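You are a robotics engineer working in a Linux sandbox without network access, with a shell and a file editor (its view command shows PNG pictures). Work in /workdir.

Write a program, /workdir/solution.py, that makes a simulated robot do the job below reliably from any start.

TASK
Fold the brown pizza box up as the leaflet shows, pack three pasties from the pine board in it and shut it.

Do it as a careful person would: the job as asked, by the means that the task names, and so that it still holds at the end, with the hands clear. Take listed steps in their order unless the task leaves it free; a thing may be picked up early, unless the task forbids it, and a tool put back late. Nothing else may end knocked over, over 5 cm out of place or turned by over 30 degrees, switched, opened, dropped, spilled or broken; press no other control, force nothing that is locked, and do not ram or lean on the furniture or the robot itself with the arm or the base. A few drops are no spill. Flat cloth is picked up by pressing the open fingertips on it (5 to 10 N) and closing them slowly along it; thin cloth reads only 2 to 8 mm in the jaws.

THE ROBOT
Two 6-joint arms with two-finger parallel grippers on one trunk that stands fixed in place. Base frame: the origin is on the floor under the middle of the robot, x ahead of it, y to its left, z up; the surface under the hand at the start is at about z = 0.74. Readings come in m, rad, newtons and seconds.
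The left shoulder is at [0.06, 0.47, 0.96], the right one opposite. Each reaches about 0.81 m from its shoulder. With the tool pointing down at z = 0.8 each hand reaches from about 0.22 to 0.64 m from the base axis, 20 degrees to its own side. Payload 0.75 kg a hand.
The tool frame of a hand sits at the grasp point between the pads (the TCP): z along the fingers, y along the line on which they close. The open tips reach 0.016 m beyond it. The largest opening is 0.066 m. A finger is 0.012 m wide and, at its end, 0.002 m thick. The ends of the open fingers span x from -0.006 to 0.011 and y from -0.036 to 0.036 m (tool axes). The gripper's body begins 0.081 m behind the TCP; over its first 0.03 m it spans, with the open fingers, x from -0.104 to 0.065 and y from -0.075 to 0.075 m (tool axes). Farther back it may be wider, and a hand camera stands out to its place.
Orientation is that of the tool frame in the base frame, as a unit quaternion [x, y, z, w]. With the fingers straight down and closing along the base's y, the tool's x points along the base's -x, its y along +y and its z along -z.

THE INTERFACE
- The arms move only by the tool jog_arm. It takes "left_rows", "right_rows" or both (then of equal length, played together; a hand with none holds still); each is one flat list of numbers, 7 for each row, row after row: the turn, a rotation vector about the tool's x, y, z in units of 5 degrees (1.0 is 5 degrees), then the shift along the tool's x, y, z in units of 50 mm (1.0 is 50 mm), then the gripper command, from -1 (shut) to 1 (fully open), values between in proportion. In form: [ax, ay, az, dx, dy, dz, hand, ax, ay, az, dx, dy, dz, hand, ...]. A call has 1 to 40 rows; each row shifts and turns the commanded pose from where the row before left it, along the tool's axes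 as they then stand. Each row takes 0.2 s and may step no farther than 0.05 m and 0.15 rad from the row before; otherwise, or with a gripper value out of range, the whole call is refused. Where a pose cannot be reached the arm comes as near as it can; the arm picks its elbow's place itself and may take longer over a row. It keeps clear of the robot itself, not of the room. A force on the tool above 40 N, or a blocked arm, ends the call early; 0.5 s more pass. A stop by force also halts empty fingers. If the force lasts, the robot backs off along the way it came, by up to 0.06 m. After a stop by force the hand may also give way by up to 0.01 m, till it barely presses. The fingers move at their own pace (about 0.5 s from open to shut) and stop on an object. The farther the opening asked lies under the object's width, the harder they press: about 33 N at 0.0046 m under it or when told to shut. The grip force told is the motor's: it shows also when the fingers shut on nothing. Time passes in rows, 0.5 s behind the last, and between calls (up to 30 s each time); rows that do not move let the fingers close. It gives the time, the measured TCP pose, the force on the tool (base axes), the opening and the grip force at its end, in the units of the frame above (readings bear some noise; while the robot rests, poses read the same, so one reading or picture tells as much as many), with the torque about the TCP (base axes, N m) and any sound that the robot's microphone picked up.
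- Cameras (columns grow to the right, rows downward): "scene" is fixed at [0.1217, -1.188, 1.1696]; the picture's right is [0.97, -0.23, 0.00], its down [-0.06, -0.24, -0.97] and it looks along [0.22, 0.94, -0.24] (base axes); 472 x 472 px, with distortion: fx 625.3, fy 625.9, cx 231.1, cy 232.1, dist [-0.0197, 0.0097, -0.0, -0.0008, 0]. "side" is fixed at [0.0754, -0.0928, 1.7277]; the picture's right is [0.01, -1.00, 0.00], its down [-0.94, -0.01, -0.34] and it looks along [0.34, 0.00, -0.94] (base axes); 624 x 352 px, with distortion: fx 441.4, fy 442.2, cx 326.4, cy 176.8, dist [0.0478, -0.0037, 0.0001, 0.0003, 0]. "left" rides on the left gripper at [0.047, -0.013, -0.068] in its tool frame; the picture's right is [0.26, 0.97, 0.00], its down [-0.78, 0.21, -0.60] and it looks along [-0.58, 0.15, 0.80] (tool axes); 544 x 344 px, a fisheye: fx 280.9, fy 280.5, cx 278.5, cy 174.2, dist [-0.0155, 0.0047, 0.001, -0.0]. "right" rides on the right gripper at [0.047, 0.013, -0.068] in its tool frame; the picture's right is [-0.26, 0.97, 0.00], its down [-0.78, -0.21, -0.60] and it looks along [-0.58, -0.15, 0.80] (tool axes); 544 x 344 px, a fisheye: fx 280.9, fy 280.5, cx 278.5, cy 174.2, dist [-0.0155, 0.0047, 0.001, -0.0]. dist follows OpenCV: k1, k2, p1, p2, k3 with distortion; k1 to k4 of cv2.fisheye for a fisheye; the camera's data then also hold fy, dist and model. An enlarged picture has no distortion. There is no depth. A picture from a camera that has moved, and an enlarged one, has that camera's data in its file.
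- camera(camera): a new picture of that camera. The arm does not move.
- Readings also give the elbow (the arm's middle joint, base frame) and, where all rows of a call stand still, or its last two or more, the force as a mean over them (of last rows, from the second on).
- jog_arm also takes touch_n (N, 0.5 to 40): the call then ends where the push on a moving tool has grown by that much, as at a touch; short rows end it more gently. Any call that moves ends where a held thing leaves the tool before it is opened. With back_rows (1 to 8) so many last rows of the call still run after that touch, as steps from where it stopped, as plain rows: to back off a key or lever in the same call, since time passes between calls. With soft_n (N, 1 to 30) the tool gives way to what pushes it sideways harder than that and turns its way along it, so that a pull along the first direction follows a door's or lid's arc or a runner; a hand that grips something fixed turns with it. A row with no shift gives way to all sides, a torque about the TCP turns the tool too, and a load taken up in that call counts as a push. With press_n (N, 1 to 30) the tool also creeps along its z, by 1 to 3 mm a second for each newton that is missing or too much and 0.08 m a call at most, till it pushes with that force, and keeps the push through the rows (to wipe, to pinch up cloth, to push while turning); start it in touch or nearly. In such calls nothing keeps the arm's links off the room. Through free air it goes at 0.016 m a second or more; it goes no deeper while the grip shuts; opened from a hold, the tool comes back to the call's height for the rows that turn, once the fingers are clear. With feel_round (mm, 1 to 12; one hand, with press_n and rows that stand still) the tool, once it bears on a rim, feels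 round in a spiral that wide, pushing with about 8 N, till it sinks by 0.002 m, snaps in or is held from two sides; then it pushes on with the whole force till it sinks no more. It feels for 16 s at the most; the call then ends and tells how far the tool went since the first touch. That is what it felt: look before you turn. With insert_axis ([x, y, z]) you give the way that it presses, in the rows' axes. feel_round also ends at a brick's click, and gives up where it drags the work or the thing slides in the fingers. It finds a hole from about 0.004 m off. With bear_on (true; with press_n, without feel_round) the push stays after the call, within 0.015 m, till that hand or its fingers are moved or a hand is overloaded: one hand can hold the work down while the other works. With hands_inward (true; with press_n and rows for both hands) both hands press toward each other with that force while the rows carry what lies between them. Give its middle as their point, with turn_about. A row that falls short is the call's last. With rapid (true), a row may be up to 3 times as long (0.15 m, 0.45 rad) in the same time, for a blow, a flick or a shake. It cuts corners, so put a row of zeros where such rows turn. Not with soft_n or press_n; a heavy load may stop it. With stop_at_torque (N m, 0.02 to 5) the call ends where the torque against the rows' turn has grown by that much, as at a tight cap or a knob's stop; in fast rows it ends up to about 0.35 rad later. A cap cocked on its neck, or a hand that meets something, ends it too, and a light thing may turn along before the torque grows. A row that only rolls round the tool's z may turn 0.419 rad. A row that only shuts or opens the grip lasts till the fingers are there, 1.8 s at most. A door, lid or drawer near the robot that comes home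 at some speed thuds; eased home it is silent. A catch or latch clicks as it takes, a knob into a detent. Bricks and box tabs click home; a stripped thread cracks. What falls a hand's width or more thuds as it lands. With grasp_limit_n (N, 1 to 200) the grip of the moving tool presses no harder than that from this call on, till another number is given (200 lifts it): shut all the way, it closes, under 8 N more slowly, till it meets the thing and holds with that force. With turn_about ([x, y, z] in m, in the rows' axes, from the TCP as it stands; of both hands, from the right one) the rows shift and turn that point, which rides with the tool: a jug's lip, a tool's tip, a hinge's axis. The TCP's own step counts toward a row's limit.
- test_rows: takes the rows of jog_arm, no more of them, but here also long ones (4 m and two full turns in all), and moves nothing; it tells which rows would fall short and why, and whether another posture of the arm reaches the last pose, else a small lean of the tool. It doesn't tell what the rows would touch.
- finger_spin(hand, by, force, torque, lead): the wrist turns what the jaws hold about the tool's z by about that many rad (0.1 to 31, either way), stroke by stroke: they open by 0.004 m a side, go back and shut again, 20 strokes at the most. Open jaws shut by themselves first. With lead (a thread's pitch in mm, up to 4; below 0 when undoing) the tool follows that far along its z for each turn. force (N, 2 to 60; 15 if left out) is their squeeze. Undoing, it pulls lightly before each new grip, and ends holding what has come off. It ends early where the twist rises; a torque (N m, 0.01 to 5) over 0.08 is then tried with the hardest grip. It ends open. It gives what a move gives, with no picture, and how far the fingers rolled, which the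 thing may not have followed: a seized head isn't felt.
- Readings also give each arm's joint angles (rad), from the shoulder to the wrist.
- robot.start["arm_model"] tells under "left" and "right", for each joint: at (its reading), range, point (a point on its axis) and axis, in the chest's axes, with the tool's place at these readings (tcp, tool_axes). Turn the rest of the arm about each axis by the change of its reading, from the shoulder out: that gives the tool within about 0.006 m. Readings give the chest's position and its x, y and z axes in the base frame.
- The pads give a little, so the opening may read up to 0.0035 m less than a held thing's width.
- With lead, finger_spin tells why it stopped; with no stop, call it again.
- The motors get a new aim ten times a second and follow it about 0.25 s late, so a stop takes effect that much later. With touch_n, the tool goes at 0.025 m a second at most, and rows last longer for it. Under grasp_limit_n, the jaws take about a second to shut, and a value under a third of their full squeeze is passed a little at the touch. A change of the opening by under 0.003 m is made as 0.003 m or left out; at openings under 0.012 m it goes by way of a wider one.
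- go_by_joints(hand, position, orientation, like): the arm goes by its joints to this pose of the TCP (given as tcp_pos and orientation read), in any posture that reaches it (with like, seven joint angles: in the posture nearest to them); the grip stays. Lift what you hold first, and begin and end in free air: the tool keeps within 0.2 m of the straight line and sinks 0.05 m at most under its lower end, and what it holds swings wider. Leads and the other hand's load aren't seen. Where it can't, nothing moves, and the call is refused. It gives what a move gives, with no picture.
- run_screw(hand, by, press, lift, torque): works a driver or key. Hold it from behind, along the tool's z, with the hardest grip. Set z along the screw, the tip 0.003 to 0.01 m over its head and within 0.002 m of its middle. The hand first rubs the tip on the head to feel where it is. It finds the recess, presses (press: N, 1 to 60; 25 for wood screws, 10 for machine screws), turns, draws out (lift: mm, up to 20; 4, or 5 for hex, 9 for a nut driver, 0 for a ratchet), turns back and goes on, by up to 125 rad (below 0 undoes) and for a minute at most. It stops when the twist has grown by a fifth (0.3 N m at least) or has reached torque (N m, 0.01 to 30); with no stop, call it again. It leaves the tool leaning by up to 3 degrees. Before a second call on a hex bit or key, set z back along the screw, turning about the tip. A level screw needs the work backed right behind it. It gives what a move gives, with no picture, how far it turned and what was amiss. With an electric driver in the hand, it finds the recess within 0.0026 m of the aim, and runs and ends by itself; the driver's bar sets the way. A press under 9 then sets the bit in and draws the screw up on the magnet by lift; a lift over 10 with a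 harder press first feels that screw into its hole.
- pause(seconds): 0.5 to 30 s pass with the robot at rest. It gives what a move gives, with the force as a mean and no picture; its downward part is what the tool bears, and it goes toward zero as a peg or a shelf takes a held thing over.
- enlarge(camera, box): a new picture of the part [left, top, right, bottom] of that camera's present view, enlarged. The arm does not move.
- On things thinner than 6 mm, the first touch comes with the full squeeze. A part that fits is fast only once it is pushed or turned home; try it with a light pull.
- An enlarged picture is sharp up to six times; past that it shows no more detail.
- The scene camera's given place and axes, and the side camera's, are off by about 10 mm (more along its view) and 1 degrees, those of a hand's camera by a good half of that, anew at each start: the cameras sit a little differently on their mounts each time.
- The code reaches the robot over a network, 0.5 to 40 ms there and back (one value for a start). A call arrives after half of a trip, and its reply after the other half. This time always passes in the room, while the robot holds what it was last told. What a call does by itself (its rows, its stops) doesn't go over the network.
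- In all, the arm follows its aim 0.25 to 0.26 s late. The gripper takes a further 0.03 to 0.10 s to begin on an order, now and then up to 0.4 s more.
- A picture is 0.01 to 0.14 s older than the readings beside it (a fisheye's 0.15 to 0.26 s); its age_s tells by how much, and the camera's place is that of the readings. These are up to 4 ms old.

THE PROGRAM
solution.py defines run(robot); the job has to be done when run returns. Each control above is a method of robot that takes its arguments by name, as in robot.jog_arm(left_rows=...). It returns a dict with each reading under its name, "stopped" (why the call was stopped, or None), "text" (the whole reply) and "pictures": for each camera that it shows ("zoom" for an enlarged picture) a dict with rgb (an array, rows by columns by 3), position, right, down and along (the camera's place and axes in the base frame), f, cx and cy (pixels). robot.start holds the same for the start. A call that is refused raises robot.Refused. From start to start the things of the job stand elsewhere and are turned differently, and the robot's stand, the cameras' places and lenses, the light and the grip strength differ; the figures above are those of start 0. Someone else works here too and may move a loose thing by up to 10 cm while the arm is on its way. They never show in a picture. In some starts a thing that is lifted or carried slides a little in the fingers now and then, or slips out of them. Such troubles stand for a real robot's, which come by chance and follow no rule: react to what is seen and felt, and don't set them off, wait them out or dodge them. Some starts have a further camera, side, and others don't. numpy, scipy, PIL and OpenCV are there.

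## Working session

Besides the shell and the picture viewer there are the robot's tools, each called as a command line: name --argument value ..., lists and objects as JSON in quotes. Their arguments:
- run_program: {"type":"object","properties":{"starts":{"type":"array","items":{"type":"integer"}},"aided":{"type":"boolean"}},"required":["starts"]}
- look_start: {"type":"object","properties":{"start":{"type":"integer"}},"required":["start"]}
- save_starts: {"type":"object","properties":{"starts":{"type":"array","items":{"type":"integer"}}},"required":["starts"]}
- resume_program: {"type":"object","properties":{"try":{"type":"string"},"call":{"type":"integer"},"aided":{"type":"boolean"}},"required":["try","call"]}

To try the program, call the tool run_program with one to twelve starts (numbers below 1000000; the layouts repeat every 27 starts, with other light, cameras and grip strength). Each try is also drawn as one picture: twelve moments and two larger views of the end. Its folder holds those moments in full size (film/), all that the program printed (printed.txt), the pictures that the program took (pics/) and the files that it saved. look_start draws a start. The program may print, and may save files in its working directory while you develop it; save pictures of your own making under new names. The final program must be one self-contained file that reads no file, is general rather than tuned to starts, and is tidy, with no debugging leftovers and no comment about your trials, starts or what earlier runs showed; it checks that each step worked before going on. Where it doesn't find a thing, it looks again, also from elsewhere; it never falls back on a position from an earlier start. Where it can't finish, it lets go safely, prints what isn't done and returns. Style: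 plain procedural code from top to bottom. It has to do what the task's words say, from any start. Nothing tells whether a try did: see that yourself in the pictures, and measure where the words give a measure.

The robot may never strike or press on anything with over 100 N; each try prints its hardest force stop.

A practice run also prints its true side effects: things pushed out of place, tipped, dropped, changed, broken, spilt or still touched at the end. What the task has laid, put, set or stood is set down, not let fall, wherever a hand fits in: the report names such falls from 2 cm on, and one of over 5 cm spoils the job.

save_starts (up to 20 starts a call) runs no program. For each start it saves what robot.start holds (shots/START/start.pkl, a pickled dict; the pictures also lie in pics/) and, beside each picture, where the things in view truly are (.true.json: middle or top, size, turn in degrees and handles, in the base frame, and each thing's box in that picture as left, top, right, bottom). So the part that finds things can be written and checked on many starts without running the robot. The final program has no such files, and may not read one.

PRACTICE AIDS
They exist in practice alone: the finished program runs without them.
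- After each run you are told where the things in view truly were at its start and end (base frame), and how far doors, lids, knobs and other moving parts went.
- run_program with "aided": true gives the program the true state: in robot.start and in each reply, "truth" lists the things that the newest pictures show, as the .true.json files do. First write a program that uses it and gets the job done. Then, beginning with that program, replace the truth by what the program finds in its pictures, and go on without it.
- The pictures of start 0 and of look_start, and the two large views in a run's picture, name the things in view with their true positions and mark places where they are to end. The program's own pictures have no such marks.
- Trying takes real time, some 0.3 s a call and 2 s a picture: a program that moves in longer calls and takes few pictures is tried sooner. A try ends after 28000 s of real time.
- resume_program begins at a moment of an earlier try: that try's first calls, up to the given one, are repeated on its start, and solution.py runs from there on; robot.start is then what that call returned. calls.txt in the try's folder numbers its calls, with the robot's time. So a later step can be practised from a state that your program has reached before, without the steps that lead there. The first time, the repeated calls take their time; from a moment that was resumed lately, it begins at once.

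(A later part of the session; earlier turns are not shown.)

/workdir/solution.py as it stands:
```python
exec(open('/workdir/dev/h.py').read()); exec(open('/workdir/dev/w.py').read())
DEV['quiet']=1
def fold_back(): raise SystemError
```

```bash
cd /workdir; sed -n 221,230p src/b_arms.py; cat src/c_sight.py src/d_start.py
```

```text
# ---------------------------------------------------------------- seeing

# Outline of a fingertip in the hand's picture (tool x, distance from the pad, tool z), for the finger on the
# camera's side and for the other one.
FINGERTIPS = np.array([[[-11.6, 2.3, -9], [-2.7, 0, 16.4], [7.7, 0, 16.4], [12.4, 12.1, -9]],
                       [[-11.1, 2.2, -9], [-2.7, 0, 15.6], [7.7, 0, 15.6], [12.3, 11.9, -9]]])


def snapshot(hand):
    """A picture of a hand's camera, with the joints' readings and the camera's nominal mount."""
    picture = dict(NOW['robot'].camera(camera=hand)['pictures'][hand])
    p, r = read_pose(hand)
    axes = squared_up(np.array([picture['right'], picture['down'], picture['along']]).T)
    place = 1000 * np.array(picture['position'])
    if 'mount' not in ARM[hand]:
        ARM[hand]['mount'] = (r.T @ axes, r.T @ (place - p))
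    mount_axes, mount_place = ARM[hand]['mount']
    r = axes @ mount_axes.T
    picture.update(hand=hand, q=inverse(hand, place - r @ mount_place, r, read_joints(hand))[0], width=opening(hand))
    image = cv2.GaussianBlur(picture['rgb'].astype(np.float32), (0, 0), 0.7) + 4
    red, green, blue = np.moveaxis(image, -1, 0)
    colour = np.dstack([np.log(red / green), np.log(green / blue), np.log(green)])
    if 'table' not in ARM[hand]:
        ARM[hand]['table'] = np.median(colour[(colour[..., 0] < -0.08) & (colour[..., 1] > -0.04) & (green > 70)], 0)
    warm, yellow, light = np.moveaxis(colour - ARM[hand]['table'], -1, 0)
    picture['table'] = ramp(-warm, -0.14, -0.08) * ramp(yellow, -0.16, -0.1) * ramp(light, -1.1, -0.9)
    picture['card'] = ramp(warm, 0.13, 0.19) * ramp(-warm, -0.6, -0.52) * ramp(yellow, -0.05, 0.01) \
        * ramp(light, -1.05, -0.85)
    glare = ramp(green, 165, 225)
    picture['pasty'] = ramp(yellow + 0.1 * glare, 0.32, 0.38) * ramp(warm + 0.15 * glare, 0.3, 0.4) \
        * ramp(-warm, -0.85, -0.75) * ramp(light, -1.2, -1)
    picture['warmth'] = red - np.exp(ARM[hand]['table'][0]) * green
    picture['grey'] = image.mean(2)
    return picture


def ramp(value, low, high):
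    return np.clip((value - low) / (high - low), 0, 1)


def sample(image, pixels):
    return ndimage.map_coordinates(image, [pixels[..., 1], pixels[..., 0]], order=1)


def mount(hand, x):
    axes, place = ARM[hand]['mount']
    errors = x[SLOT[hand]:]
    return from_rotvec(errors[12:15]) @ axes, place + errors[9:12]


def viewpoint(picture, x):
    """The camera's axes and place, and how its shift and turn depend on the estimate."""
    hand = picture['hand']
    p, r, jacobian = true_pose(hand, picture['q'], x)
    axes, place = mount(hand, x)
    slope, i = np.zeros((6, len(x))), SLOT[hand]
    slope[:, i:i + 6] = jacobian
    slope[:3, i:i + 6] += np.cross(jacobian[3:].T, r @ place).T
    slope[:3, i + 6:i + 9], slope[:3, i + 9:i + 12], slope[3:, i + 12:i + 15] = np.eye(3), r, r
    slope[:, SPARE:] = np.eye(6)
    return (from_rotvec(x[SPARE + 3:]) @ r @ axes, p + r @ place + x[SPARE:SPARE + 3]), slope


def project(picture, view, points):
    local = (points - view[1]) @ view[0]
    radius = np.hypot(local[..., 0], local[..., 1])
    angle = np.arctan2(radius, local[..., 2])
    bent = angle * np.polyval([*picture['dist'][3::-1], 1], np.minimum(angle, 1.5) ** 2)
    return local[..., :2] * (bent / np.maximum(radius, 1e-6))[..., None] * [picture['f'], picture['fy']] \
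        + [picture['cx'], picture['cy']]


def normals_of(picture, view, points, directions):
    """Unit normals of edges in the picture."""
    d = project(picture, view, points + 0.1 * directions) - project(picture, view, points)
    return np.c_[d[:, 1], -d[:, 0]] / np.maximum(np.linalg.norm(d, axis=1), 1e-9)[:, None]


def pull(picture, view, points, normals):
    """How many pixels each point moves along its normal for a mm along x, y and z."""
    pixels = project(picture, view, points)
    return np.stack([((project(picture, view, points + 0.1 * e) - pixels) * normals).sum(1) * 10 for e in np.eye(3)], 1)


def peak(values):
    """Place of each row's largest value, to a fraction of a step."""
    i, j = np.arange(len(values)), np.clip(np.argmax(values, 1), 1, values.shape[1] - 2)
    before, here, after = values[i, j - 1], values[i, j], values[i, j + 1]
    return j + np.clip(0.5 * (before - after) / np.minimum(before - 2 * here + after, -1e-3), -1, 1), here


def improve(x, errors, slope, scale):
    """One robust step of the estimate toward zero errors; gives the new estimate and its covariance."""
    weights = 1 / (1 + (errors / scale) ** 2) / (2 * scale) ** 2
    gain = np.eye(len(x)) + EST['P'] @ slope.T @ (slope * weights[:, None])
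    covariance = np.linalg.solve(gain, EST['P'])
    return EST['x'] + covariance @ slope.T @ (weights * (slope @ (x - EST['x']) - errors)), (covariance + covariance.T) / 2


def fit_mount(picture):
    """Finds where the camera sits on its hand from the fingertips in its picture."""
    hand = picture['hand']
    points, directions, middles = [], [], []
    for outline, side in zip(FINGERTIPS, (-SIDE[hand], SIDE[hand])):
        corners = (outline + [0, picture['width'] / 2, 0]) * [1, side, 1]
        for a, b in zip(corners, corners[1:]):
            for t in np.linspace(0.12, 0.88, 8):
                points.append(a + t * (b - a))
                directions.append((b - a) / np.linalg.norm(b - a))
                middles.append(corners.mean(0))
    points, x, i = np.array(points), EST['x'].copy(), SLOT[hand] + 9
    view = mount(hand, x)
    normals = normals_of(picture, view, points, np.array(directions))
    outward = project(picture, view, points) - project(picture, view, np.array(middles))
    normals *= np.sign((outward * normals).sum(1))[:, None]
    shifts = np.mgrid[-18:19, -18:19, -18:19].reshape(3, -1).T
    pixels, light = project(picture, view, points[::2] - shifts[:, None]), np.log(picture['grey'] + 16)
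    contrast = sample(light, pixels + 2.5 * normals[::2]) - sample(light, pixels - 2.5 * normals[::2])
    score = np.minimum(contrast, 0.5).mean(1)
    if score.max() < 0.3:
        return False
    x[i:i + 3] += shifts[np.argmax(score)]
    for reach in (5, 4, 3, 2, 2):
        view = mount(hand, x)
        steps = np.arange(-reach - 0.5, reach + 0.6, 0.5)
        line = sample(picture['grey'], project(picture, view, points)[:, None] + steps[:, None] * normals[:, None])
        where, rise = peak(line[:, 2:] - line[:, :-2])
        g, slope = pull(picture, view, points, normals), np.zeros((len(points), len(x)))
        slope[:, i:i + 6] = -np.c_[g, np.cross(points - view[1], g)]
        x, covariance = improve(x, (reach - where / 2)[rise > 6], slope[rise > 6], reach / 4)
    EST.update(x=x, P=covariance)
    return True


def shadow(picture, view, frames):
    """The pixels that the box should cover."""
    mask = np.zeros(picture['grey'].shape, np.uint8)
    for z in (0, CARD):
        pixels = project(picture, view, placed(frames, RING_POINTS + [0, 0, z], RING_OWNERS))
        for i in range(len(NAMES)):
            cv2.fillPoly(mask, [np.round(pixels[RING_OWNERS == i] * 8).astype(np.int32)], 1, shift=3)
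    return cv2.morphologyEx(mask, cv2.MORPH_CLOSE, np.ones((3, 3), np.uint8)).astype(np.float32)


def silhouette(picture, view, frames):
    """Points of the blank that should stand against the table, with their panels, pixels and outward normals."""
    mask = shadow(picture, view, frames)
    faces = [EDGE_POINTS + [0, 0, z] for z in (0, CARD)]
    low, high = [placed(frames, face, EDGE_OWNERS) for face in faces]
    normals = normals_of(picture, view, high, placed(frames, faces[1] + EDGE_DIRECTIONS, EDGE_OWNERS) - high)
    a, b = project(picture, view, low), project(picture, view, high)
    half = np.abs(((a - b) * normals).sum(1))[:, None] / 2
    covered = [np.max([sample(mask, (a + b) / 2 + s * normals * (half + d)) for d in (2, 4)], 0) for s in (1, -1)]
    normals *= np.where(covered[0] < covered[1], 1, -1)[:, None]
    upper = (((b - a) * normals).sum(1) > 0)[:, None]
    pixels = np.where(upper, b, a)
    keep = (np.min(covered, 0) < 0.1) & (pixels > 5).all(1) & (pixels < np.array(mask.shape[::-1]) - 6).all(1)
    return np.where(upper, faces[1], faces[0])[keep], EDGE_OWNERS[keep], pixels[keep], normals[keep]


def card_edges(picture, pixels, normals, reach):
    """How far along each normal the card gives way to the table, and whether it does."""
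    steps = np.arange(-reach - 4, reach + 5)
    lines = pixels[:, None] + steps[:, None] * normals[:, None]
    card, table, warmth = [sample(picture[k], lines) for k in ('card', 'table', 'warmth')]
    inside = card[:, 1:-7] + np.maximum(card[:, :-8], card[:, 2:-6])
    plausible = np.minimum(inside, table[:, 6:-2] + table[:, 7:-1]) > 1.2
    drop = warmth[:, 3:-5] - warmth[:, 5:-3]
    where, strength = peak(plausible * drop * np.exp(-0.5 * (steps[4:-4] / reach) ** 2))
    return where - reach, strength > 2.5


def box_slope(picture, x, frames, points, owners, normals):
    """How the edges' pixels move with the estimate."""
    view, camera = viewpoint(picture, x)
    g = pull(picture, view, points, normals)
    slope = -np.c_[g, np.cross(points - view[1], g)] @ camera
    slope[:, SLOT['x']], slope[:, SLOT['y']] = g[:, 0], g[:, 1]
    slope[:, SLOT['yaw']] = np.radians(np.cross(points - frames['bottom'][1], g)[:, 2])
    for i, name in enumerate(NAMES):
        rows = owners == i
        while name != 'bottom':
            parent, point, axis, _ = PANELS[name]
            r, t = frames[parent]
            arms = points[rows] - r @ [*point, CARD / 2] - t
            slope[rows, SLOT[name]] = np.radians(np.cross(arms, g[rows]) @ r @ [*axis, 0])
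            name = parent
    return slope


def fit_box(picture, x, reaches):
    """Fits the estimate to the card's outline; gives it, its covariance and how many edges agree and disagree."""
    for reach in reaches:
        view, frames = viewpoint(picture, x)[0], panel_frames(x)
        flat, owners, pixels, normals = silhouette(picture, view, frames)
        offsets, found = card_edges(picture, pixels, normals, reach)
        goals = (pixels + offsets[:, None] * normals)[found]
        for _ in range(3):
            frames = panel_frames(x)
            points = placed(frames, flat[found], owners[found])
            errors = ((project(picture, viewpoint(picture, x)[0], points) - goals) * normals[found]).sum(1)
            slope = box_slope(picture, x, frames, points, owners[found], normals[found])
            x, covariance = improve(x, errors, slope, max(0.7, reach / 5))
    wrong = (sample(picture['table'], pixels - 4 * normals) > 0.7) | (sample(picture['card'], pixels + 4 * normals) > 0.7)
    return x, covariance, int((np.abs(errors) < 1.5).sum()), int(wrong.sum())


def guesses(picture, around, yaws):
    """The likeliest place of the box within around mm of where it was thought to be, from a view onto the table."""
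    x, cell, size, view = EST['x'].copy(), 4, 105, viewpoint(picture, EST['x'])[0]
    half, eye, middle = around // cell + size, view[1], box_frame()[1][:2]
    grid = np.mgrid[-half:half + 1, -half:half + 1].T * cell + middle
    pixels = project(picture, view, np.dstack([grid, np.full(grid.shape[:2], TABLE)]))
    seen = sample(picture['card'] - picture['table'], pixels).astype(np.float32)
    best = []
    for yaw in yaws:
        x[SLOT['yaw']] = yaw
        points = placed(panel_frames(x), RING_POINTS, RING_OWNERS)
        nearness = np.minimum((points[:, 2:] - TABLE) / (eye[2] - TABLE), 0.8)
        cast = (eye[:2] + (points[:, :2] - eye[:2]) / (1 - nearness) - middle) / cell + size
        high, low = np.zeros((2, 2 * size + 1, 2 * size + 1), np.uint8)
        for i in range(len(NAMES)):
            layer = high if points[RING_OWNERS == i, 2].max() > TABLE + 70 else low
            cv2.fillPoly(layer, [np.round(cast[RING_OWNERS == i] * 8).astype(np.int32)], 1, shift=3)
        rim = cv2.dilate(low, np.ones((11, 11), np.uint8)) > cv2.dilate(high, np.ones((15, 15), np.uint8))
        pattern = np.where(low > 0, 0.5, -1.0 * rim).astype(np.float32)
        _, score, _, (i, j) = cv2.minMaxLoc(cv2.matchTemplate(seen, pattern, cv2.TM_CCORR))
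        best.append((score, *grid[j + size, i + size], yaw))
    return max(best)[1:]


def look(picture, search=None):
    """Updates the estimate from a picture of a hand's camera; gives a score, 0 if the box was not recognised."""
    hand = picture['hand']
    if not ARM[hand].get('mounted'):
        ARM[hand]['mounted'] = fit_mount(picture)
    i, before = SLOT[hand], dict(EST)
    EST.update(x=EST['x'].copy(), P=EST['P'].copy())
    EST['P'][i:i + 9, i:i + 9] += np.diag(np.r_[np.radians([0.03, 0.03, 0.03, 0.1, 0.1, 0.1]), [0.3] * 3] ** 2)
    EST['x'][SPARE:], EST['P'][SPARE:], EST['P'][:, SPARE:] = 0, 0, 0
    EST['P'][SPARE:, SPARE:] = np.diag(np.r_[[0.5] * 3, np.radians([0.12] * 3)] ** 2)
    if search:
        for name, value, spread in zip(('x', 'y', 'yaw'), guesses(picture, *search), (30, 30, 8)):
            expect(name, value, spread)
    x, covariance, agree, disagree = fit_box(picture, EST['x'], (40, 30, 20, 12, 8, 5, 3, 3))
    recognised = agree >= 40 and disagree < 0.5 * agree
    EST.update(dict(x=x, P=covariance) if recognised else before)
    return recognised * (agree - 2 * disagree)


# ---------------------------------------------------------------- finding and placing the blank

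def mirror_pose(hand, x, y, z, r, width=OPEN):
    """A waypoint in the room, y being counted toward the hand's own side."""
    return at(np.array([x, SIDE[hand] * y, z]), r, width, frame=ROOM)


def survey():
    """Looks at the blank from several postures, which also tells how the arms differ from their readings."""
    expect('x', 400)
    expect('y', 0)
    for x, y, z in ((330, 160, 230), (420, 150, 270), (330, 280, 270)):
        move(**{h: [mirror_pose(h, x, y, z, lengthwise(h, 0, 10))] for h in HANDS}, wait=2, trim=True)
        if any(look(snapshot(hand), (220, range(-60, 61, 4))) for hand in HANDS):
            break
    else:
        raise Trouble('the blank was not found')
    look(snapshot('right'))
    for x, y, z, tilt, lean in ((400, 200, 170, 0, 0), (350, 170, 110, -30, 10),
                                (430, 170, 100, 25, 20), (390, 170, 70, 0, 10)):
        move(**{h: [mirror_pose(h, x, y, z, across(h, tilt, lean))] for h in HANDS}, wait=2, trim=True)
        for hand in HANDS:
            look(snapshot(hand))


def together(*waypoints):
    """Turns a list of {hand: waypoint} into each hand's list of waypoints."""
    return {hand: [w[hand] for w in waypoints] for hand in waypoints[0]}


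def loosen(shift=10, yaw=4):
    """The box has been handled, so it may have moved."""
    for name, spread in (('x', shift), ('y', shift), ('yaw', yaw)):
        expect(name, spread=spread)


def misplaced(x, y, shift, yaw):
    return np.hypot(known('x') - x, known('y') - y) > shift or abs(known('yaw')) > yaw


def stroke(step, force):
    """Presses a fingertip of each hand on the blank and moves both by this step in x, y and yaw.

    The left hand leans away from the robot where it can, or its soft joints would dig the finger in.
    """
    spots = {'left': np.array([0, 230, 0]), 'right': np.array([0, -60, 0])}
    here = np.array([known('x'), known('y'), known('yaw')])
    start, end = [(rz(p[2]), np.array([*p[:2], TABLE])) for p in (here, here + step)]
    ways = {h: end[0] @ spot + end[1] - start[0] @ spot - start[1] for h, spot in spots.items()}
    reach = max((axes @ spots['left'] + origin)[0] for axes, origin in (start, end))
    turns = {'left': across('left', np.interp(reach, (440, 560), (18, 0)), 0), 'right': across('right')}

    def tips(z, frame, push=0, drag=0, rows=1):
        return {h: dict(at(spot + [0, 0, z], turns[h], 0, frame=frame, rows=rows),
                        F=push * (drag * ways[h] / max(np.linalg.norm(ways[h]), 10) - [0, 0, 1]))
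                for h, spot in spots.items()}

    move(**together(tips(70, start), tips(20, start)), wait=1, trim=True)
    move(**together(tips(3, start), tips(3, start, force, rows=2), tips(3, start, force, 0.6),
                    tips(3, end, force, 0.6)), speed=8, spin=2, wait=1)
    move(**together(tips(3, end), tips(25, end)), speed=15)


def slide_blank(x, y):
    """Slides the flat blank, stroke by stroke, till it lies square to the robot at x, y."""
    for strokes in range(12):
        if not misplaced(x, y, 8, 2.5):
            return
        step = np.array([x - known('x'), y - known('y'), -known('yaw')])
        step *= min(1.25, 100 / (np.hypot(*step[:2]) + 4 * abs(step[2])))
        attempt(stroke, step, 7 if strokes < 5 or strokes % 2 else 11)
        move(**{h: [mirror_pose(h, x, 170 + SIDE[h] * y, 130, across(h, 0, 5))] for h in HANDS}, wait=2, trim=True)
        for name, change, spread in zip(('x', 'y', 'yaw'), 0.75 * step, (20, 20, 8)):
            expect(name, known(name) + change, spread)
        if not judge([snapshot(hand) for hand in HANDS[::-1]], (), 0, (120, known('yaw') + np.arange(-24, 25, 4))):
            inspect()
    raise Trouble('the blank does not slide')
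```

```bash
cd /workdir; cat src/g_lid.py src/i_pack.py src/k_shut.py
```

```text
# ---------------------------------------------------------------- the lid, its wings and its flap

def raise_lid():
    """Tips the box by its near wall, slips a finger under the flap and leads the lid up till the back wall stands."""
    def hook(v, z, lean=35):
        return at(np.array([0, v, z]), lengthwise('left', 0, lean), OPEN, 1)

    def behind(angle):
        return hook(96.5 + 222 * cosd(angle), 222 * sind(angle), np.clip(90 - angle, 0, 35))

    move(right=[on_wall('right', -1, z, 44) for z in (90, 65)], left=[hook(388, z) for z in (110, 60)], wait=1, trim=True)
    hold_wall('right', -1, 0)
    move(right=[on_wall('right', -1, 36, pitch=8)], left=[hook(388, 5)], speed=8, spin=2, wait=1)
    move(left=[hook(350, 5)], speed=8)
    move(right=[on_wall('right', -1), on_wall('right', -1, force=(0, 0, -14), rows=2)], speed=4, spin=2)
    move(left=[behind(angle) for angle in (10, 30, 50, 70, 85, 97)], speed=15, wait=40)
    move(left=[behind(angle) for angle in (85, 70, 55, 45)] + [hook(330, 235)], speed=15)
    release_wall('right', -1)


def wing_name(s):
    return wall_name(s) + ' wing'


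def on_panel(name, angles, point, width, finger=0, r=np.eye(3), force=(0, 0, 0), rows=1):
    """A waypoint for the left hand, pointing down the lid, at a panel's point as it stands at these crease angles."""
    x = EST['x'].copy()
    for crease, angle in angles.items():
        x[SLOT[crease]] = angle
    return at(np.array(point, float), r @ lengthwise('left', 0, 90), width, finger, force, rows, panel_frames(x)[name])


def on_bottom(z, force=0, sideways=0, rows=1):
    """A waypoint for the right hand that presses the box onto the table."""
    return at(np.array([0, 40, z]), lengthwise('right', 0, 25), 0, 0, (sideways, 0, -force), rows)


def roll_wing(s):
    """Pinches a wing at its upper end and rolls the hand about the crease."""
    name, start = wing_name(s), known(wing_name(s))

    def pinch(angle, width, back_off=0, rows=1):
        point = [s * (113 + back_off * sind(15)), 288 + back_off * cosd(15), 1.5]
        angles = {name: angle, 'back': known('back') + (angle - start) / 10}
        return on_panel(name, angles, point, width, r=rz(-s * 15), rows=rows)

    move(left=[pinch(start, OPEN, 110), pinch(start, OPEN, 60)], right=[on_bottom(110), on_bottom(20)], wait=1, trim=True)
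    move(left=[pinch(start, OPEN)], right=[on_bottom(2), on_bottom(2, 15, rows=2)], speed=12)
    move(left=[pinch(start, 0, rows=3)], wait=2)
    check_grip('left', f'the {name}')
    move(left=[pinch(angle, 0) for angle in np.linspace(start, 130, 8)], speed=8, wait=8)
    check_grip('left', f'the {name}')
    move(left=[pinch(angle, 0) for angle in (110, 95, 80)] + [pinch(80, 30, rows=3), pinch(80, 30, 110)], speed=15)
    move(right=[on_bottom(2), on_bottom(110)])


def squeeze_wing(s):
    """Slides the jaws over the lid's edge from the side, which lays the wing over, and squeezes it onto the lid."""
    def fork(u, width, behind, v=290, push=0, rows=1):
        return {'left': on_panel('lid', {}, [s * u, v, -behind], width, 1, force=(-s * push, 0, 0), rows=rows),
                'right': on_bottom(2, 22, s * push)}

    move(left=[fork(128, 44, 14, v)['left'] for v in (400, 350)], right=[on_bottom(110), on_bottom(20)], wait=1, trim=True)
    move(left=[fork(128, 44, 14)['left']], right=[on_bottom(2), on_bottom(2, 22, rows=2)], speed=12)
    move(**together(fork(108, 44, 14, push=1), fork(95, 43, 13, push=4), fork(84, 39, 10, push=4), fork(75, 28, 5, push=3),
                    fork(69, 16, 1, push=2), fork(68, 0, 0, rows=3)), speed=4, wait=10)
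    check_grip('left', f'the {wing_name(s)}', 2)
    move(**together(fork(68, 40, 5, rows=3), fork(95, OPEN, 9), fork(110, OPEN, 9, 400)), speed=15)
    move(right=[on_bottom(2), on_bottom(110)])


def bend_flap():
    """Pinches the flap and turns the hand about its crease."""
    start = known('flap')

    def pinch(angle, width, back_off=0, rows=1):
        return on_panel('flap', {'flap': angle}, [0, 346 + back_off, 1.5], width, rows=rows)

    move(left=[pinch(start, OPEN, 80), pinch(start, OPEN, 40)], right=[on_bottom(110), on_bottom(20)], wait=1, trim=True)
    move(left=[pinch(start, OPEN)], right=[on_bottom(2), on_bottom(2, 15, rows=2)], speed=12)
    move(left=[pinch(start, 0, rows=3)], wait=2)
    check_grip('left', 'the flap')
    move(left=[pinch(angle, 0) for angle in np.linspace(start, 118, 7)], speed=8, wait=12)
    check_grip('left', 'the flap')
    move(left=[pinch(angle, 0) for angle in (100, 80, 65)] + [pinch(65, 30, rows=3), pinch(65, 30, 70)], speed=15)
    move(right=[on_bottom(2), on_bottom(110)])


def fold_back():
    for _ in range(3):
        shift_box(400, 20)
        attempt(raise_lid)
        expect('back', 36, 10)
        inspect({'back': 36}, {'back': 0})
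        if known('back') > 18:
            return
    raise Trouble('the lid does not stay raised')


def fold_on_lid(name, angle, step, *args):
    """Repeats a step, which checks its own grip, till it has run through or the crease is seen at about this angle."""
    for _ in range(3):
        shift_box(400, 20)
        done, before = attempt(step, *args), known(name)
        expect('back', known('back'), 5)
        expect('lid', known('lid'), 1)
        inspect(*[{name: a} for a in ([angle] if done else [before, (before + angle) / 2])], spread=6 if done else 15)
        if done or known(name) > angle - 4:
            return
    raise Trouble(f'the {name} does not fold')


def fold_wings_and_flap():
    for step, angle in ((roll_wing, 74), (squeeze_wing, 94)):
        for s in (-1, 1):
            fold_on_lid(wing_name(s), angle, step, s)
    fold_on_lid('flap', 63, bend_flap)


# ---------------------------------------------------------------- the pasties

BOARD = 12.0
PASTY = np.array([47.0, 23.0])                            # half its length and half its width
LAYOUT = ((0, 54, 0), (-33, -26, 90), (33, -26, 90))      # u, v and the yaw of a pasty's long axis


def outline_of(points):
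    """Place, yaw and size of a patch of points."""
    axes = np.linalg.eigh(np.cov(points.T))[1][:, ::-1]
    low, high = (points @ axes).min(0), (points @ axes).max(0)
    yaw = (np.degrees(np.arctan2(axes[1, 0], axes[0, 0])) + 40) % 180 - 40
    return dict(place=axes @ (low + high) / 2, yaw=yaw, size=high - low, points=points)


def spread_about(points, place, yaw):
    """How far points lie from a pasty's middle, its edge being 1."""
    return np.linalg.norm((points - place) @ rz(yaw)[:2, :2] / PASTY, axis=1)


def under_fingers(points, place, yaw, width):
    """How many points lie where the fingers come down on either side of a pasty."""
    along, aside = np.abs((points - place) @ rz(yaw)[:2, :2]).T
    return ((along < 12) & (aside > width / 2 - 3) & (aside < width / 2 + 9)).sum()


def points_of(pasties):
    return np.vstack([np.zeros((0, 2))] + [pasty['points'] for pasty in pasties])


def split(points, count):
    """Shares a patch of points out among this many pasties that touch each other."""
    fits = []
    for yaw in range(0, 180, 15 if count > 1 else 180):
        owners = np.argsort(np.argsort(points @ rz(yaw)[:2, 0])) * count // len(points)
        for _ in range(8):
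            parts = [outline_of(points[owners == i]) for i in range(count) if (owners == i).sum() > 20]
            spreads = np.array([spread_about(points, part['points'].mean(0), part['yaw']) for part in parts])
            owners = spreads.argmin(0)
        fits.append(((spreads.min(0) ** 4).sum(), parts))
    return min(fits, key=lambda fit: fit[0])[1]


def pasties_in(picture):
    """The pasties that a picture shows; what reaches over the table's near edge is the floor."""
    cell, corner = 1.5, np.array([195, -560])
    grid = np.mgrid[0:320, 0:520].transpose(1, 2, 0) * cell + corner
    pixels = project(picture, viewpoint(picture, EST['x'])[0], np.dstack([grid, np.full(grid.shape[:2], TABLE + 18)]))
    mask = ndimage.binary_opening(ndimage.binary_fill_holes(sample(picture['pasty'], pixels) > 0.5), iterations=2)
    labels, count = ndimage.label(mask)
    found = []
    for points in [grid[labels == label] for label in range(1, count + 1)]:
        share = len(points) * cell ** 2 / (np.pi * PASTY.prod())
        if 0.2 < share < 3.5 and points[:, 0].min() > corner[0] + 3:
            found += split(points, max(1, int(share + 0.6)))
    return found


def to_box(points):
    axes, origin = box_frame()
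    return (points - origin[:2]) @ axes[:2, :2]


def from_box(u, v, yaw):
    axes, origin = box_frame()
    return origin[:2] + axes[:2, :2] @ (u, v), yaw + known('yaw')


def in_tray(pasty):
    return np.abs(to_box(pasty['place'])).max() < 96


def view_pasties(waypoint, packed):
    """The pasties in the tray, or those outside it, as the right hand sees them from a waypoint."""
    move(right=[waypoint], wait=2, trim=True)
    return [pasty for pasty in pasties_in(snapshot('right')) if in_tray(pasty) == packed]


def on_pasty(place, yaw, z, width, rows=1):
    """A waypoint for the right hand with its jaws across a pasty."""
    return at(np.array([*place, z]), rz(yaw - 90) @ across('right', 0, 5), width, rows=rows, frame=ROOM)


def find_pasty():
    """Finds the next pasty, first one that lies by the box, and looks at it closely till it is seen to lie still."""
    for x, y in ((400, -340), (330, -300), (470, -300), (400, -420)):
        seen = view_pasties(at(np.array([x, y, 220]), across('right', 0, -10), OPEN, frame=ROOM), False)
        pasty = min(seen, key=lambda p: (p['place'][1] < -250, p['place'][0]), default=None)
        for _ in range(3):
            if pasty is None:
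                break
            before = pasty['place']
            seen = view_pasties(on_pasty(before - 40 * rz(pasty['yaw'])[:2, 0], pasty['yaw'], 85, OPEN), False)
            pasty = min(seen, key=lambda p: np.linalg.norm(p['place'] - before), default=None)
            if pasty and np.linalg.norm(pasty['place'] - before) < 15 and pasty['size'][1] < 58:
                return pasty
    raise Trouble('no further pasty was found')


def free_spot(packed):
    """The spot for the next pasty: as in the layout, or as near to that as those in the tray and the reach allow."""
    taken = to_box(points_of(packed))
    options = [(0.1 * i, *spot) for i, spot in enumerate(LAYOUT)]
    options += [(3, u, v, 90) for u in range(-35, 36, 10) for v in range(-30, 41, 10)]
    options += [(3, u, v, 0) for u in range(-30, 31, 10) for v in range(-36, 55, 10) if v < 35 or abs(u) < 15]
    options = [(cost + (spread_about(taken, (u, v), yaw) < 1.1).sum() / 10 + under_fingers(taken, (u, v), yaw, 46) / 3,
                u, v, yaw) for cost, u, v, yaw in options]
    for _, u, v, yaw in sorted(options):
        beyond = on_pasty(*from_box(u, v + 8, yaw), 0, 0)
        if joints_for('right', beyond['p'], beyond['R'], AIM['right']['q'])[1]:
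            return u, v, yaw
    raise Trouble('the tray is out of reach')


def astray(pasty, packed):
    """Whether a pasty lies across the layout's spots, with room for the fingers to take it again."""
    place, yaw = pasty['place'], pasty['yaw']
    fingers = to_box(place + np.outer((-55, 55), rz(yaw)[:2, 1]))
    return min(spread_about(to_box(pasty['points']), spot[:2], spot[2]).max() for spot in LAYOUT) > 1.55 \
        and (fingers > -90).all() and (fingers < (90, 115)).all() and not under_fingers(points_of(packed), place, yaw, OPEN)


def feel_down(place, yaw, top, width):
    """Lowers the right hand in small steps from this height till it just touches; gives the height reached."""
    move(right=[on_pasty(place, yaw, top, width)], speed=10, wait=2, carrying=True)
    free = NOW['reading']['right_force'][2]
    for z in np.arange(top - 1.5, -8, -1.5):
        move(right=[on_pasty(place, yaw, z, width)], wait=2, carrying=True)
        if NOW['reading']['right_force'][2] > np.clip(free, 2.5, 6) + 2.5:
            return z
    raise Trouble('the fingers feel nothing under them')


def take_pasty(pasty):
    """Makes sure from just above a pasty that it still lies there and takes it with a light grip."""
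    place, yaw = pasty['place'], pasty['yaw']
    move(right=[on_pasty(place, yaw, 70, OPEN)])
    seen = view_pasties(on_pasty(place, yaw, 48, OPEN), in_tray(pasty))
    if all(np.linalg.norm(p['place'] - place) > 14 for p in seen) or under_fingers(points_of(seen), place, yaw, OPEN) > 10:
        raise Trouble('the pasty is not between the fingers')
    z = feel_down(place, yaw, BOARD + 30, OPEN)
    if z > BOARD + 9:
        raise Trouble('a finger has come down on something')
    move(right=[on_pasty(place, yaw, z, 0)], wait=8, grasp_limit_n=4)
    if not 30 < opening('right') < 56:
        raise Trouble('the pasty is not in the jaws')


def carry_pasty(pasty, spot):
    """Carries a pasty just over the front wall, unless it is in the tray already, and sets it down at its spot."""
    take_pasty(pasty)
    width, goal = opening('right'), from_box(*spot)
    height, way = (35, []) if in_tray(pasty) else (72, [from_box(spot[0], v, 90) for v in (-145, -40)])
    move(right=[on_pasty(pasty['place'], pasty['yaw'], height, 0)], speed=12, carrying=True)
    move(right=[on_pasty(*place, height, 0) for place in way + [goal]], speed=25, wait=2, trim=True, carrying=True)
    if opening('right') < 25:
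        raise Trouble('the pasty slipped out')
    z = feel_down(*goal, CARD + 8, 0)
    move(right=[on_pasty(*goal, z + 1, width + 8, 4)], wait=1)
    move(right=[on_pasty(*goal, 70, width + 8)], speed=12, grasp_limit_n=200)


def draw_in(points):
    """Takes a pasty that lies or leans with one end against the front wall and draws it clear of the flap's way."""
    u, start = points[:, 0].mean(), max(points[:, 1].max() - 25, -58)

    def jaws(v, z, width, rows=1):
        return at(np.array([u, v, z]), across('right', -u / 5, 0), width, rows=rows)

    move(right=[jaws(start, 95, 62)], wait=1, trim=True)
    move(right=[jaws(start, 14, 62)], speed=10, wait=1)
    move(right=[jaws(start, 14, 0)], wait=8, grasp_limit_n=4)
    width = min(opening('right') + 12, OPEN)
    move(right=[jaws(-10, 14, 0), jaws(-10, 14, width, 4)], speed=6, wait=2)
    move(right=[jaws(-10, 70, width)], speed=12, grasp_limit_n=200)


def fetch_pasty(packed):
    """Packs one more pasty, or first slides the box to where it leaves the fingers room to take it."""
    pasty = find_pasty()
    y = np.clip(pasty['place'][1] + 175, -55, 25)
    if misplaced(380, y, 20, 8):
        shift_box(380, y)
    else:
        attempt(carry_pasty, pasty, free_spot(packed))


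def pack():
    shift_box(380, -55)
    draws = corrections = 0
    for _ in range(18):
        packed = view_pasties(at(np.array([0, -75, 170]), across('right', 0, 0), OPEN), True)
        outlines = [to_box(pasty['points']) for pasty in packed]
        at_wall = [points for points in outlines if points[:, 1].min() < -78 and np.ptp(points[:, 0]) < 66]
        stray = next((pasty for pasty in packed if astray(pasty, packed)), None)
        if at_wall and draws < 3:
            draws += 1
            attempt(draw_in, at_wall[0])
        elif len(packed) >= 3:
            return
        elif stray and corrections < 3:
            corrections += 1
            attempt(carry_pasty, stray, free_spot([pasty for pasty in packed if pasty is not stray]))
        else:
            fetch_pasty(packed)
        inspect()
    raise Trouble('the three pasties are not all in the box')


# ---------------------------------------------------------------- shutting the box

def behind_lid(angle, s, gap, lean, width, push=0, forward=0):
    """A waypoint for the left hand: its front finger on the lid, s from the hinge, the other one behind the box."""
    point = np.array([0, 96.5, 1.5]) + rx(min(angle, 89)) @ [0, 48.3, 0] + rx(angle) @ [0, s, -1.5 - gap]
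    return at(point, lengthwise('left', 0, lean), width, -1, rx(angle) @ [0, 0, push] - [0, forward, 0])


def holding_lid():
    return behind_lid(155, 56, 0, 34, OPEN, 0.5)


def before_box(v, z, lean=45, force=(0, 0), rows=1):
    """A waypoint for the right hand's shut fingers at the front of the box."""
    return at(np.array([0, v, z]), lengthwise('right', 0, lean), 0, 0, (0, *force), rows)


def lead_lid():
    """Leads the lid round till its wings are inside the side walls; the right hand keeps the box from sliding."""
    start = known('back') + known('lid')
    path = [(50, 160, 8, 62, 4), (70, 150, 2, 55, 20), (85, 100, 0, 45, 50, 0.5), (100, 55, 0, 50, OPEN, 1),
            (115, 50, 0, 55, OPEN, 1), (128, 48, 0, 57, OPEN, 1), (140, 50, 0, 49, OPEN, 1), (155, 56, 0, 34, OPEN, 0.5)]
    path = [step for step in path if step[0] > start]
    move(left=[behind_lid(start, 260, 20, 50, 4), behind_lid(start, 215, 30, 62, 4)],
         right=[before_box(-140, 110), before_box(-115, 25)], wait=1, trim=True)
    move(left=[behind_lid(start, 160, 30, 65, 4)], right=[before_box(-100, 25)], speed=15)
    move(left=[behind_lid(*step) for step in path], speed=10, spin=4,
         right=[before_box(-100, 25, force=(np.interp(step[0], (70, 100, 155), (0, 1.5, 0.5)), 0)) for step in path])


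def push_back_wall():
    """Pushes the back wall upright, which takes a lid that is already creased into the tray, and goes on to the lid."""
    def behind(angle, width, lean, gap=0, push=0):
        point = np.array([0, 96.5, 1.5]) + rx(angle) @ [0, 41, -1.5 - gap]
        return at(point, lengthwise('left', 0, lean), width, 1, (0, -push, 0))

    start = known('back')
    move(left=[at(np.array([0, 240, z]), lengthwise('left', 0, 58), 18, 1) for z in (200, 50)],
         right=[before_box(-140, 110), before_box(-115, 25)], wait=1, trim=True)
    move(left=[behind(start - 5, 18, 58, 18)], right=[before_box(-100, 25)], speed=15)
    move(left=[behind(start, 18, 58, 8, 1), behind(87, 18, 58, push=2)], right=[before_box(-100, 25, force=(2, 0))], speed=4)
    move(left=[behind(87, OPEN, 58, push=2), behind(87, OPEN, 46, push=1), holding_lid()],
         right=[before_box(-100, 25, force=(1, 0))], speed=10, spin=3)


def astride(angle, flap, reach=22, push=0):
    """A waypoint for the right hand: one fingertip on the lid, shut to this angle, the other one on the flap."""
    x = EST['x'].copy()
    x[[SLOT['back'], SLOT['lid'], SLOT['flap']]] = 87, angle - 87, flap
    frames, (axes, origin) = panel_frames(x), box_frame()
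    upper, lower = [axes.T @ (r @ [0, v, 0] + t - origin)
                    for (r, t), v in ((frames['lid'], 306), (frames['flap'], 328 + reach))]
    _, dv, dz = upper - lower
    return at(upper, lengthwise('right', 0, np.degrees(np.arctan2(dz, dv))), np.hypot(dv, dz), 1, (0, push, 0))


def tuck_flap():
    """Bends the flap under the lid between the right hand's fingertips, takes both down and presses the lid shut."""
    seen = known('back') + known('lid')
    start = np.clip(seen + 5, 158, 162)
    hover = astride(min(seen, start) - 6, 50)
    move(right=[dict(hover, p=hover['p'] + [0, -15, 35]), hover], wait=1, trim=True)
    steps = ((start, 40), (start, 70, 22, 1), (start, 95, 22, 3), (start, 120, 22, 4), (166, 120, 22, 4), (170, 116, 21, 4),
             (174, 100, 12, 2), (177, 45, 10), (180.5, 0, 8))
    path = [astride(*step) for step in steps]
    move(right=path, speed=4, spin=4, wait=2)
    move(right=[dict(path[-1], p=path[-1]['p'] + shift) for shift in ([0, 0, 15], [0, -30, 80])], speed=15)


def look_at_lid(*outcomes):
    """Looks down on the lid's front edge; tells whether the lid is down."""
    move(right=[at(np.array([-20, -130, 170]), across('right', 0, 10), OPEN)], wait=2, trim=True)
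    loosen(4, 1)
    likely = [dict(back=89, lid=lid, flap=flap) for lid, flap in ((90, 88), (75, 60), (62, 60))]
    if not judge([snapshot('right')], likely + list(outcomes), 5):
        inspect(*likely, *outcomes, spread=5)
    return known('back') + known('lid') > 171


def close_lid():
    """Shuts the lid; the left hand stays over it till it is seen to stay down, so the wings cannot come out again."""
    if known('lid') < 20:
        lead_lid()
    else:
        push_back_wall()
    move(right=[before_box(-150, 40), before_box(-170, 150, 20)])
    for _ in range(4):
        if look_at_lid():
            break
        if known('back') + known('lid') < 137:
            raise Trouble('the wings have not gone into the tray')
        move(left=[holding_lid()], speed=6)
        attempt(tuck_flap, hands=['right'])
    move(left=[behind_lid(155, 56, 5, 34, OPEN), behind_lid(178, 10, 110, 20, OPEN)])


def shut():
    for _ in range(4):
        shift_box(380, -55)
        attempt(close_lid)
        expect('lid', 90)
        move(left=[lookout('left')])
        if look_at_lid(*[dict(back=back, lid=lid, flap=60) for back, lid in ((70, 55), (50, 50), (48, 25), (32, 2))]):
            return
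    raise Trouble('the lid does not stay shut')
```

```bash
cd /workdir; cat src/[a-y]_*.py > solution.py; python -m py_compile solution.py && wc -l solution.py && awk 'length>125' solution.py | wc -l; grep -n "truth\|open(\|pickle\|DEV" solution.py; cp solution.py dev/solution_097.py; rm -rf dev/src_097; cp -r src dev/src_097
```

```text
1478 solution.py
0
```

run_program --starts '[500,501,502,503,504,505,506,507,508,509,510,511]'

```text
start 500: the program ran to its end; ended at 765 s after 418 calls; force stops 0; side effects: none; picture: runs/097_start500/film.png
truly, at the start (base frame, m): brown pizza box middle [0.333, -0.034, 0.741], turned 9.0 degrees; pasty middle [0.434, -0.317, 0.764], turned -95.0 degrees; brown pizza box inside top [0.333, -0.032, 0.743], turned 9.0 degrees; pasty middle [0.514, -0.316, 0.764], turned -87.0 degrees; pasty middle [0.354, -0.317, 0.764], turned -84.0 degrees; brown pizza box left side middle [0.219, -0.052, 0.741], turned to 0.0 degrees (shut 90.0, open 0.0); brown pizza box back wall middle [0.315, 0.085, 0.741], turned to -0.0 degrees (shut 90.0, open 0.0); brown pizza box left back ear middle [0.201, 0.067, 0.741], turned to 0.0 degrees (shut 90.0, open 0.0); brown pizza box right side middle [0.448, -0.016, 0.741], turned to 0.0 degrees (shut 90.0, open 0.0); brown pizza box front wall middle [0.352, -0.153, 0.741], turned to -0.0 degrees (shut 90.0, open 0.0); brown pizza box left front ear middle [0.238, -0.173, 0.741], turned to -0.0 degrees (shut 90.0, open 0.0); brown pizza box right back ear middle [0.429, 0.103, 0.741], turned to 0.0 degrees (shut 90.0, open 0.0); brown pizza box wall top middle [0.356, -0.18, 0.741], turned to -0.0 degrees (shut 90.0, open 0.0); pine board middle [0.434, -0.317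, 0.746], turned -90.0 degrees; brown pizza box lid middle [0.297, 0.2, 0.741], turned to 0.0 degrees (shut 90.0, open 0.0); brown pizza box inner wall middle [0.36, -0.207, 0.741], turned to 0.0 degrees (shut 90.0, open 0.0)
truly, at the end (base frame, m): brown pizza box middle [0.379, -0.059, 0.741], turned -2.0 degrees; pasty middle [0.379, -0.002, 0.755], turned 177.0 degrees; brown pizza box inside top [0.379, -0.057, 0.743], turned -2.0 degrees; pasty middle [0.344, -0.085, 0.755], turned -93.0 degrees; pasty middle [0.41, -0.086, 0.755], turned -93.0 degrees; brown pizza box wall top middle [0.375, -0.152, 0.79], turned to 90.3 degrees (shut 90.0, open 0.0); brown pizza box lid flap middle [0.376, -0.144, 0.771], turned to 87.2 degrees (shut 90.0, open 0.0); brown pizza box front wall middle [0.375, -0.156, 0.766], turned to 89.4 degrees (shut 90.0, open 0.0); brown pizza box inner wall middle [0.375, -0.148, 0.766], turned to 88.9 degrees (shut 90.0, open 0.0); brown pizza box left front ear middle [0.313, -0.149, 0.766], turned to 89.6 degrees (shut 90.0, open 0.0); brown pizza box right front ear middle [0.438, -0.155, 0.766], turned to 89.6 degrees (shut 90.0, open 0.0); brown pizza box lid middle [0.38, -0.052, 0.79], turned to 92.4 degrees (shut 90.0, open 0.0); brown pizza box left lid wing middle [0.294, -0.051, 0.771], turned to 95.5 degrees (shut 90.0, open 0.0); brown pizza box left side middle [0.287, -0.055, 0.766], turned to 89.2 degrees (shut 90.0, open 0.0); brown pizza box right lid wing middle [0.464, -0.059, 0.771], turned to 95.8 degrees (shut 90.0, open 0.0); pine board middle [0.434, -0.316, 0.746], turned -90.0 degrees
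truly, parts that move: brown pizza box left side turns from 90 (shut) to 0 (open) degrees: 0 at the start, 0 to 147.4 on the way, 89.2 at the end; brown pizza box back wall turns from 90 (shut) to 0 (open) degrees: -0 at the start, -0.3 to 90.5 on the way, 87.4 at the end; brown pizza box left back ear turns from 90 (shut) to 0 (open) degrees: 0 at the start, -30.9 to 168 on the way, 89.4 at the end; brown pizza box right side turns from 90 (shut) to 0 (open) degrees: 0 at the start, 0 to 145.1 on the way, 89.2 at the end; brown pizza box front wall turns from 90 (shut) to 0 (open) degrees: -0 at the start, -0 to 90.5 on the way, 89.4 at the end; brown pizza box left front ear turns from 90 (shut) to 0 (open) degrees: -0 at the start, -29.2 to 155 on the way, 89.6 at the end; brown pizza box right back ear turns from 90 (shut) to 0 (open) degrees: 0 at the start, -24.8 to 170.8 on the way, 89.4 at the end; brown pizza box wall top turns from 90 (shut) to 0 (open) degrees: -0 at the start, -0 to 98.1 on the way, 90.3 at the end
carry_pasty: the pasty is not between the fingers
The box is folded, packed and shut.

start 501: the program ran to its end; ended at 756 s after 402 calls; force stops 0; side effects: none; picture: runs/097_start501/film.png
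truly, at the start (base frame, m): brown pizza box middle [0.402, -0.012, 0.741], turned 30.0 degrees; pasty middle [0.457, -0.312, 0.764], turned -74.0 degrees; brown pizza box inside top [0.401, -0.01, 0.743], turned 30.0 degrees; pasty middle [0.301, -0.349, 0.764], turned -71.0 degrees; pasty middle [0.379, -0.331, 0.764], turned -82.0 degrees; brown pizza box left back ear middle [0.242, 0.035, 0.741], turned to 0.0 degrees (shut 90.0, open 0.0); brown pizza box left side middle [0.302, -0.069, 0.741], turned to 0.0 degrees (shut 90.0, open 0.0); brown pizza box back wall middle [0.342, 0.093, 0.741], turned to -0.0 degrees (shut 90.0, open 0.0); pine board middle [0.379, -0.331, 0.746], turned -77.0 degrees; brown pizza box left lid wing middle [0.191, 0.143, 0.741], turned to 0.0 degrees (shut 90.0, open 0.0); brown pizza box lid middle [0.285, 0.193, 0.741], turned to 0.0 degrees (shut 90.0, open 0.0); brown pizza box left front ear middle [0.363, -0.176, 0.741], turned to -0.0 degrees (shut 90.0, open 0.0); brown pizza box front wall middle [0.462, -0.117, 0.741], turned to -0.0 degrees (shut 90.0, open 0.0); brown pizza box right back ear middle [0.442, 0.15, 0.741], turned to 0.0 degrees (shut 90.0, open 0.0); brown pizza box right side middle [0.502, 0.046, 0.741], turned to 0.0 degrees (shut 90.0, open 0.0); brown pizza box wall top middle [0.476, -0.141, 0.741], turned to -0.0 degrees (shut 90.0, open 0.0)
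truly, at the end (base frame, m): brown pizza box middle [0.378, -0.053, 0.741], turned -1.0 degrees; pasty middle [0.378, 0.005, 0.755], turned 179.0 degrees; brown pizza box inside top [0.378, -0.051, 0.743], turned -1.0 degrees; pasty middle [0.343, -0.079, 0.755], turned -93.0 degrees; pasty middle [0.409, -0.081, 0.755], turned -92.0 degrees; brown pizza box wall top middle [0.375, -0.146, 0.79], turned to 90.3 degrees (shut 90.0, open 0.0); brown pizza box lid flap middle [0.376, -0.138, 0.77], turned to 87.1 degrees (shut 90.0, open 0.0); brown pizza box front wall middle [0.375, -0.15, 0.766], turned to 89.4 degrees (shut 90.0, open 0.0); brown pizza box inner wall middle [0.376, -0.143, 0.766], turned to 88.8 degrees (shut 90.0, open 0.0); brown pizza box left front ear middle [0.313, -0.145, 0.766], turned to 89.6 degrees (shut 90.0, open 0.0); brown pizza box right front ear middle [0.438, -0.148, 0.766], turned to 89.6 degrees (shut 90.0, open 0.0); brown pizza box lid middle [0.378, -0.046, 0.79], turned to 92.5 degrees (shut 90.0, open 0.0); brown pizza box left lid wing middle [0.293, -0.047, 0.771], turned to 95.5 degrees (shut 90.0, open 0.0); brown pizza box left side middle [0.286, -0.051, 0.766], turned to 89.2 degrees (shut 90.0, open 0.0); brown pizza box right lid wing middle [0.463, -0.051, 0.771], turned to 95.5 degrees (shut 90.0, open 0.0); pine board middle [0.377, -0.331, 0.746], turned -77.0 degrees
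truly, parts that move: brown pizza box left back ear turns from 90 (shut) to 0 (open) degrees: 0 at the start, -26.5 to 168.5 on the way, 89.4 at the end; brown pizza box left side turns from 90 (shut) to 0 (open) degrees: 0 at the start, 0 to 145.7 on the way, 89.2 at the end; brown pizza box back wall turns from 90 (shut) to 0 (open) degrees: -0 at the start, -0.9 to 90.5 on the way, 87.4 at the end; brown pizza box left lid wing turns from 90 (shut) to 0 (open) degrees: 0 at the start, 0 to 172 on the way, 95.5 at the end; brown pizza box lid turns from 90 (shut) to 0 (open) degrees: 0 at the start, -2 to 92.5 on the way, 92.5 at the end; brown pizza box left front ear turns from 90 (shut) to 0 (open) degrees: -0 at the start, -26.5 to 156.3 on the way, 89.6 at the end; brown pizza box front wall turns from 90 (shut) to 0 (open) degrees: -0 at the start, -0 to 90.5 on the way, 89.4 at the end; brown pizza box right back ear turns from 90 (shut) to 0 (open) degrees: 0 at the start, -27.9 to 166.2 on the way, 89.4 at the end
The box is folded, packed and shut.

start 502: the program ran to its end; ended at 723 s after 385 calls; force stops 0; side effects: none; picture: runs/097_start502/film.png
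truly, at the start (base frame, m): brown pizza box middle [0.376, 0.008, 0.741], turned -22.0 degrees; pasty middle [0.373, -0.308, 0.764], turned -85.0 degrees; brown pizza box inside top [0.377, 0.01, 0.743], turned -22.0 degrees; pasty middle [0.533, -0.311, 0.764], turned -88.0 degrees; pasty middle [0.453, -0.31, 0.764], turned -96.0 degrees; pine board middle [0.453, -0.31, 0.746], turned -91.0 degrees; brown pizza box left side middle [0.269, 0.052, 0.741], turned to 0.0 degrees (shut 90.0, open 0.0); brown pizza box inner wall middle [0.31, -0.154, 0.741], turned to 0.0 degrees (shut 90.0, open 0.0); brown pizza box wall top middle [0.32, -0.129, 0.741], turned to -0.0 degrees (shut 90.0, open 0.0); brown pizza box left front ear middle [0.223, -0.062, 0.741], turned to -0.0 degrees (shut 90.0, open 0.0); brown pizza box right front ear middle [0.437, -0.149, 0.741], turned to -0.0 degrees (shut 90.0, open 0.0); brown pizza box left back ear middle [0.314, 0.163, 0.741], turned to 0.0 degrees (shut 90.0, open 0.0); brown pizza box front wall middle [0.331, -0.104, 0.741], turned to -0.0 degrees (shut 90.0, open 0.0); brown pizza box back wall middle [0.421, 0.12, 0.741], turned to -0.0 degrees (shut 90.0, open 0.0); brown pizza box right side middle [0.483, -0.035, 0.741], turned to 0.0 degrees (shut 90.0, open 0.0); brown pizza box right back ear middle [0.528, 0.076, 0.741], turned to 0.0 degrees (shut 90.0, open 0.0)
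truly, at the end (base frame, m): brown pizza box middle [0.378, -0.054, 0.741], turned 0.0 degrees; pasty middle [0.378, 0.003, 0.755], turned -179.0 degrees; brown pizza box inside top [0.378, -0.053, 0.743], turned 0.0 degrees; pasty middle [0.346, -0.08, 0.755], turned -90.0 degrees; pasty middle [0.411, -0.079, 0.755], turned -90.0 degrees; brown pizza box wall top middle [0.378, -0.148, 0.79], turned to 89.9 degrees (shut 90.0, open 0.0); brown pizza box lid flap middle [0.378, -0.14, 0.771], turned to 87.2 degrees (shut 90.0, open 0.0); brown pizza box front wall middle [0.378, -0.151, 0.766], turned to 89.4 degrees (shut 90.0, open 0.0); brown pizza box inner wall middle [0.378, -0.144, 0.766], turned to 89.3 degrees (shut 90.0, open 0.0); brown pizza box left front ear middle [0.315, -0.148, 0.766], turned to 89.6 degrees (shut 90.0, open 0.0); brown pizza box right front ear middle [0.441, -0.148, 0.766], turned to 89.6 degrees (shut 90.0, open 0.0); brown pizza box lid middle [0.378, -0.047, 0.79], turned to 92.3 degrees (shut 90.0, open 0.0); brown pizza box left lid wing middle [0.292, -0.051, 0.771], turned to 94.8 degrees (shut 90.0, open 0.0); brown pizza box left side middle [0.286, -0.055, 0.766], turned to 89.2 degrees (shut 90.0, open 0.0); brown pizza box right lid wing middle [0.463, -0.05, 0.771], turned to 95.6 degrees (shut 90.0, open 0.0); brown pizza box right side middle [0.469, -0.054, 0.766], turned to 89.2 degrees (shut 90.0, open 0.0)
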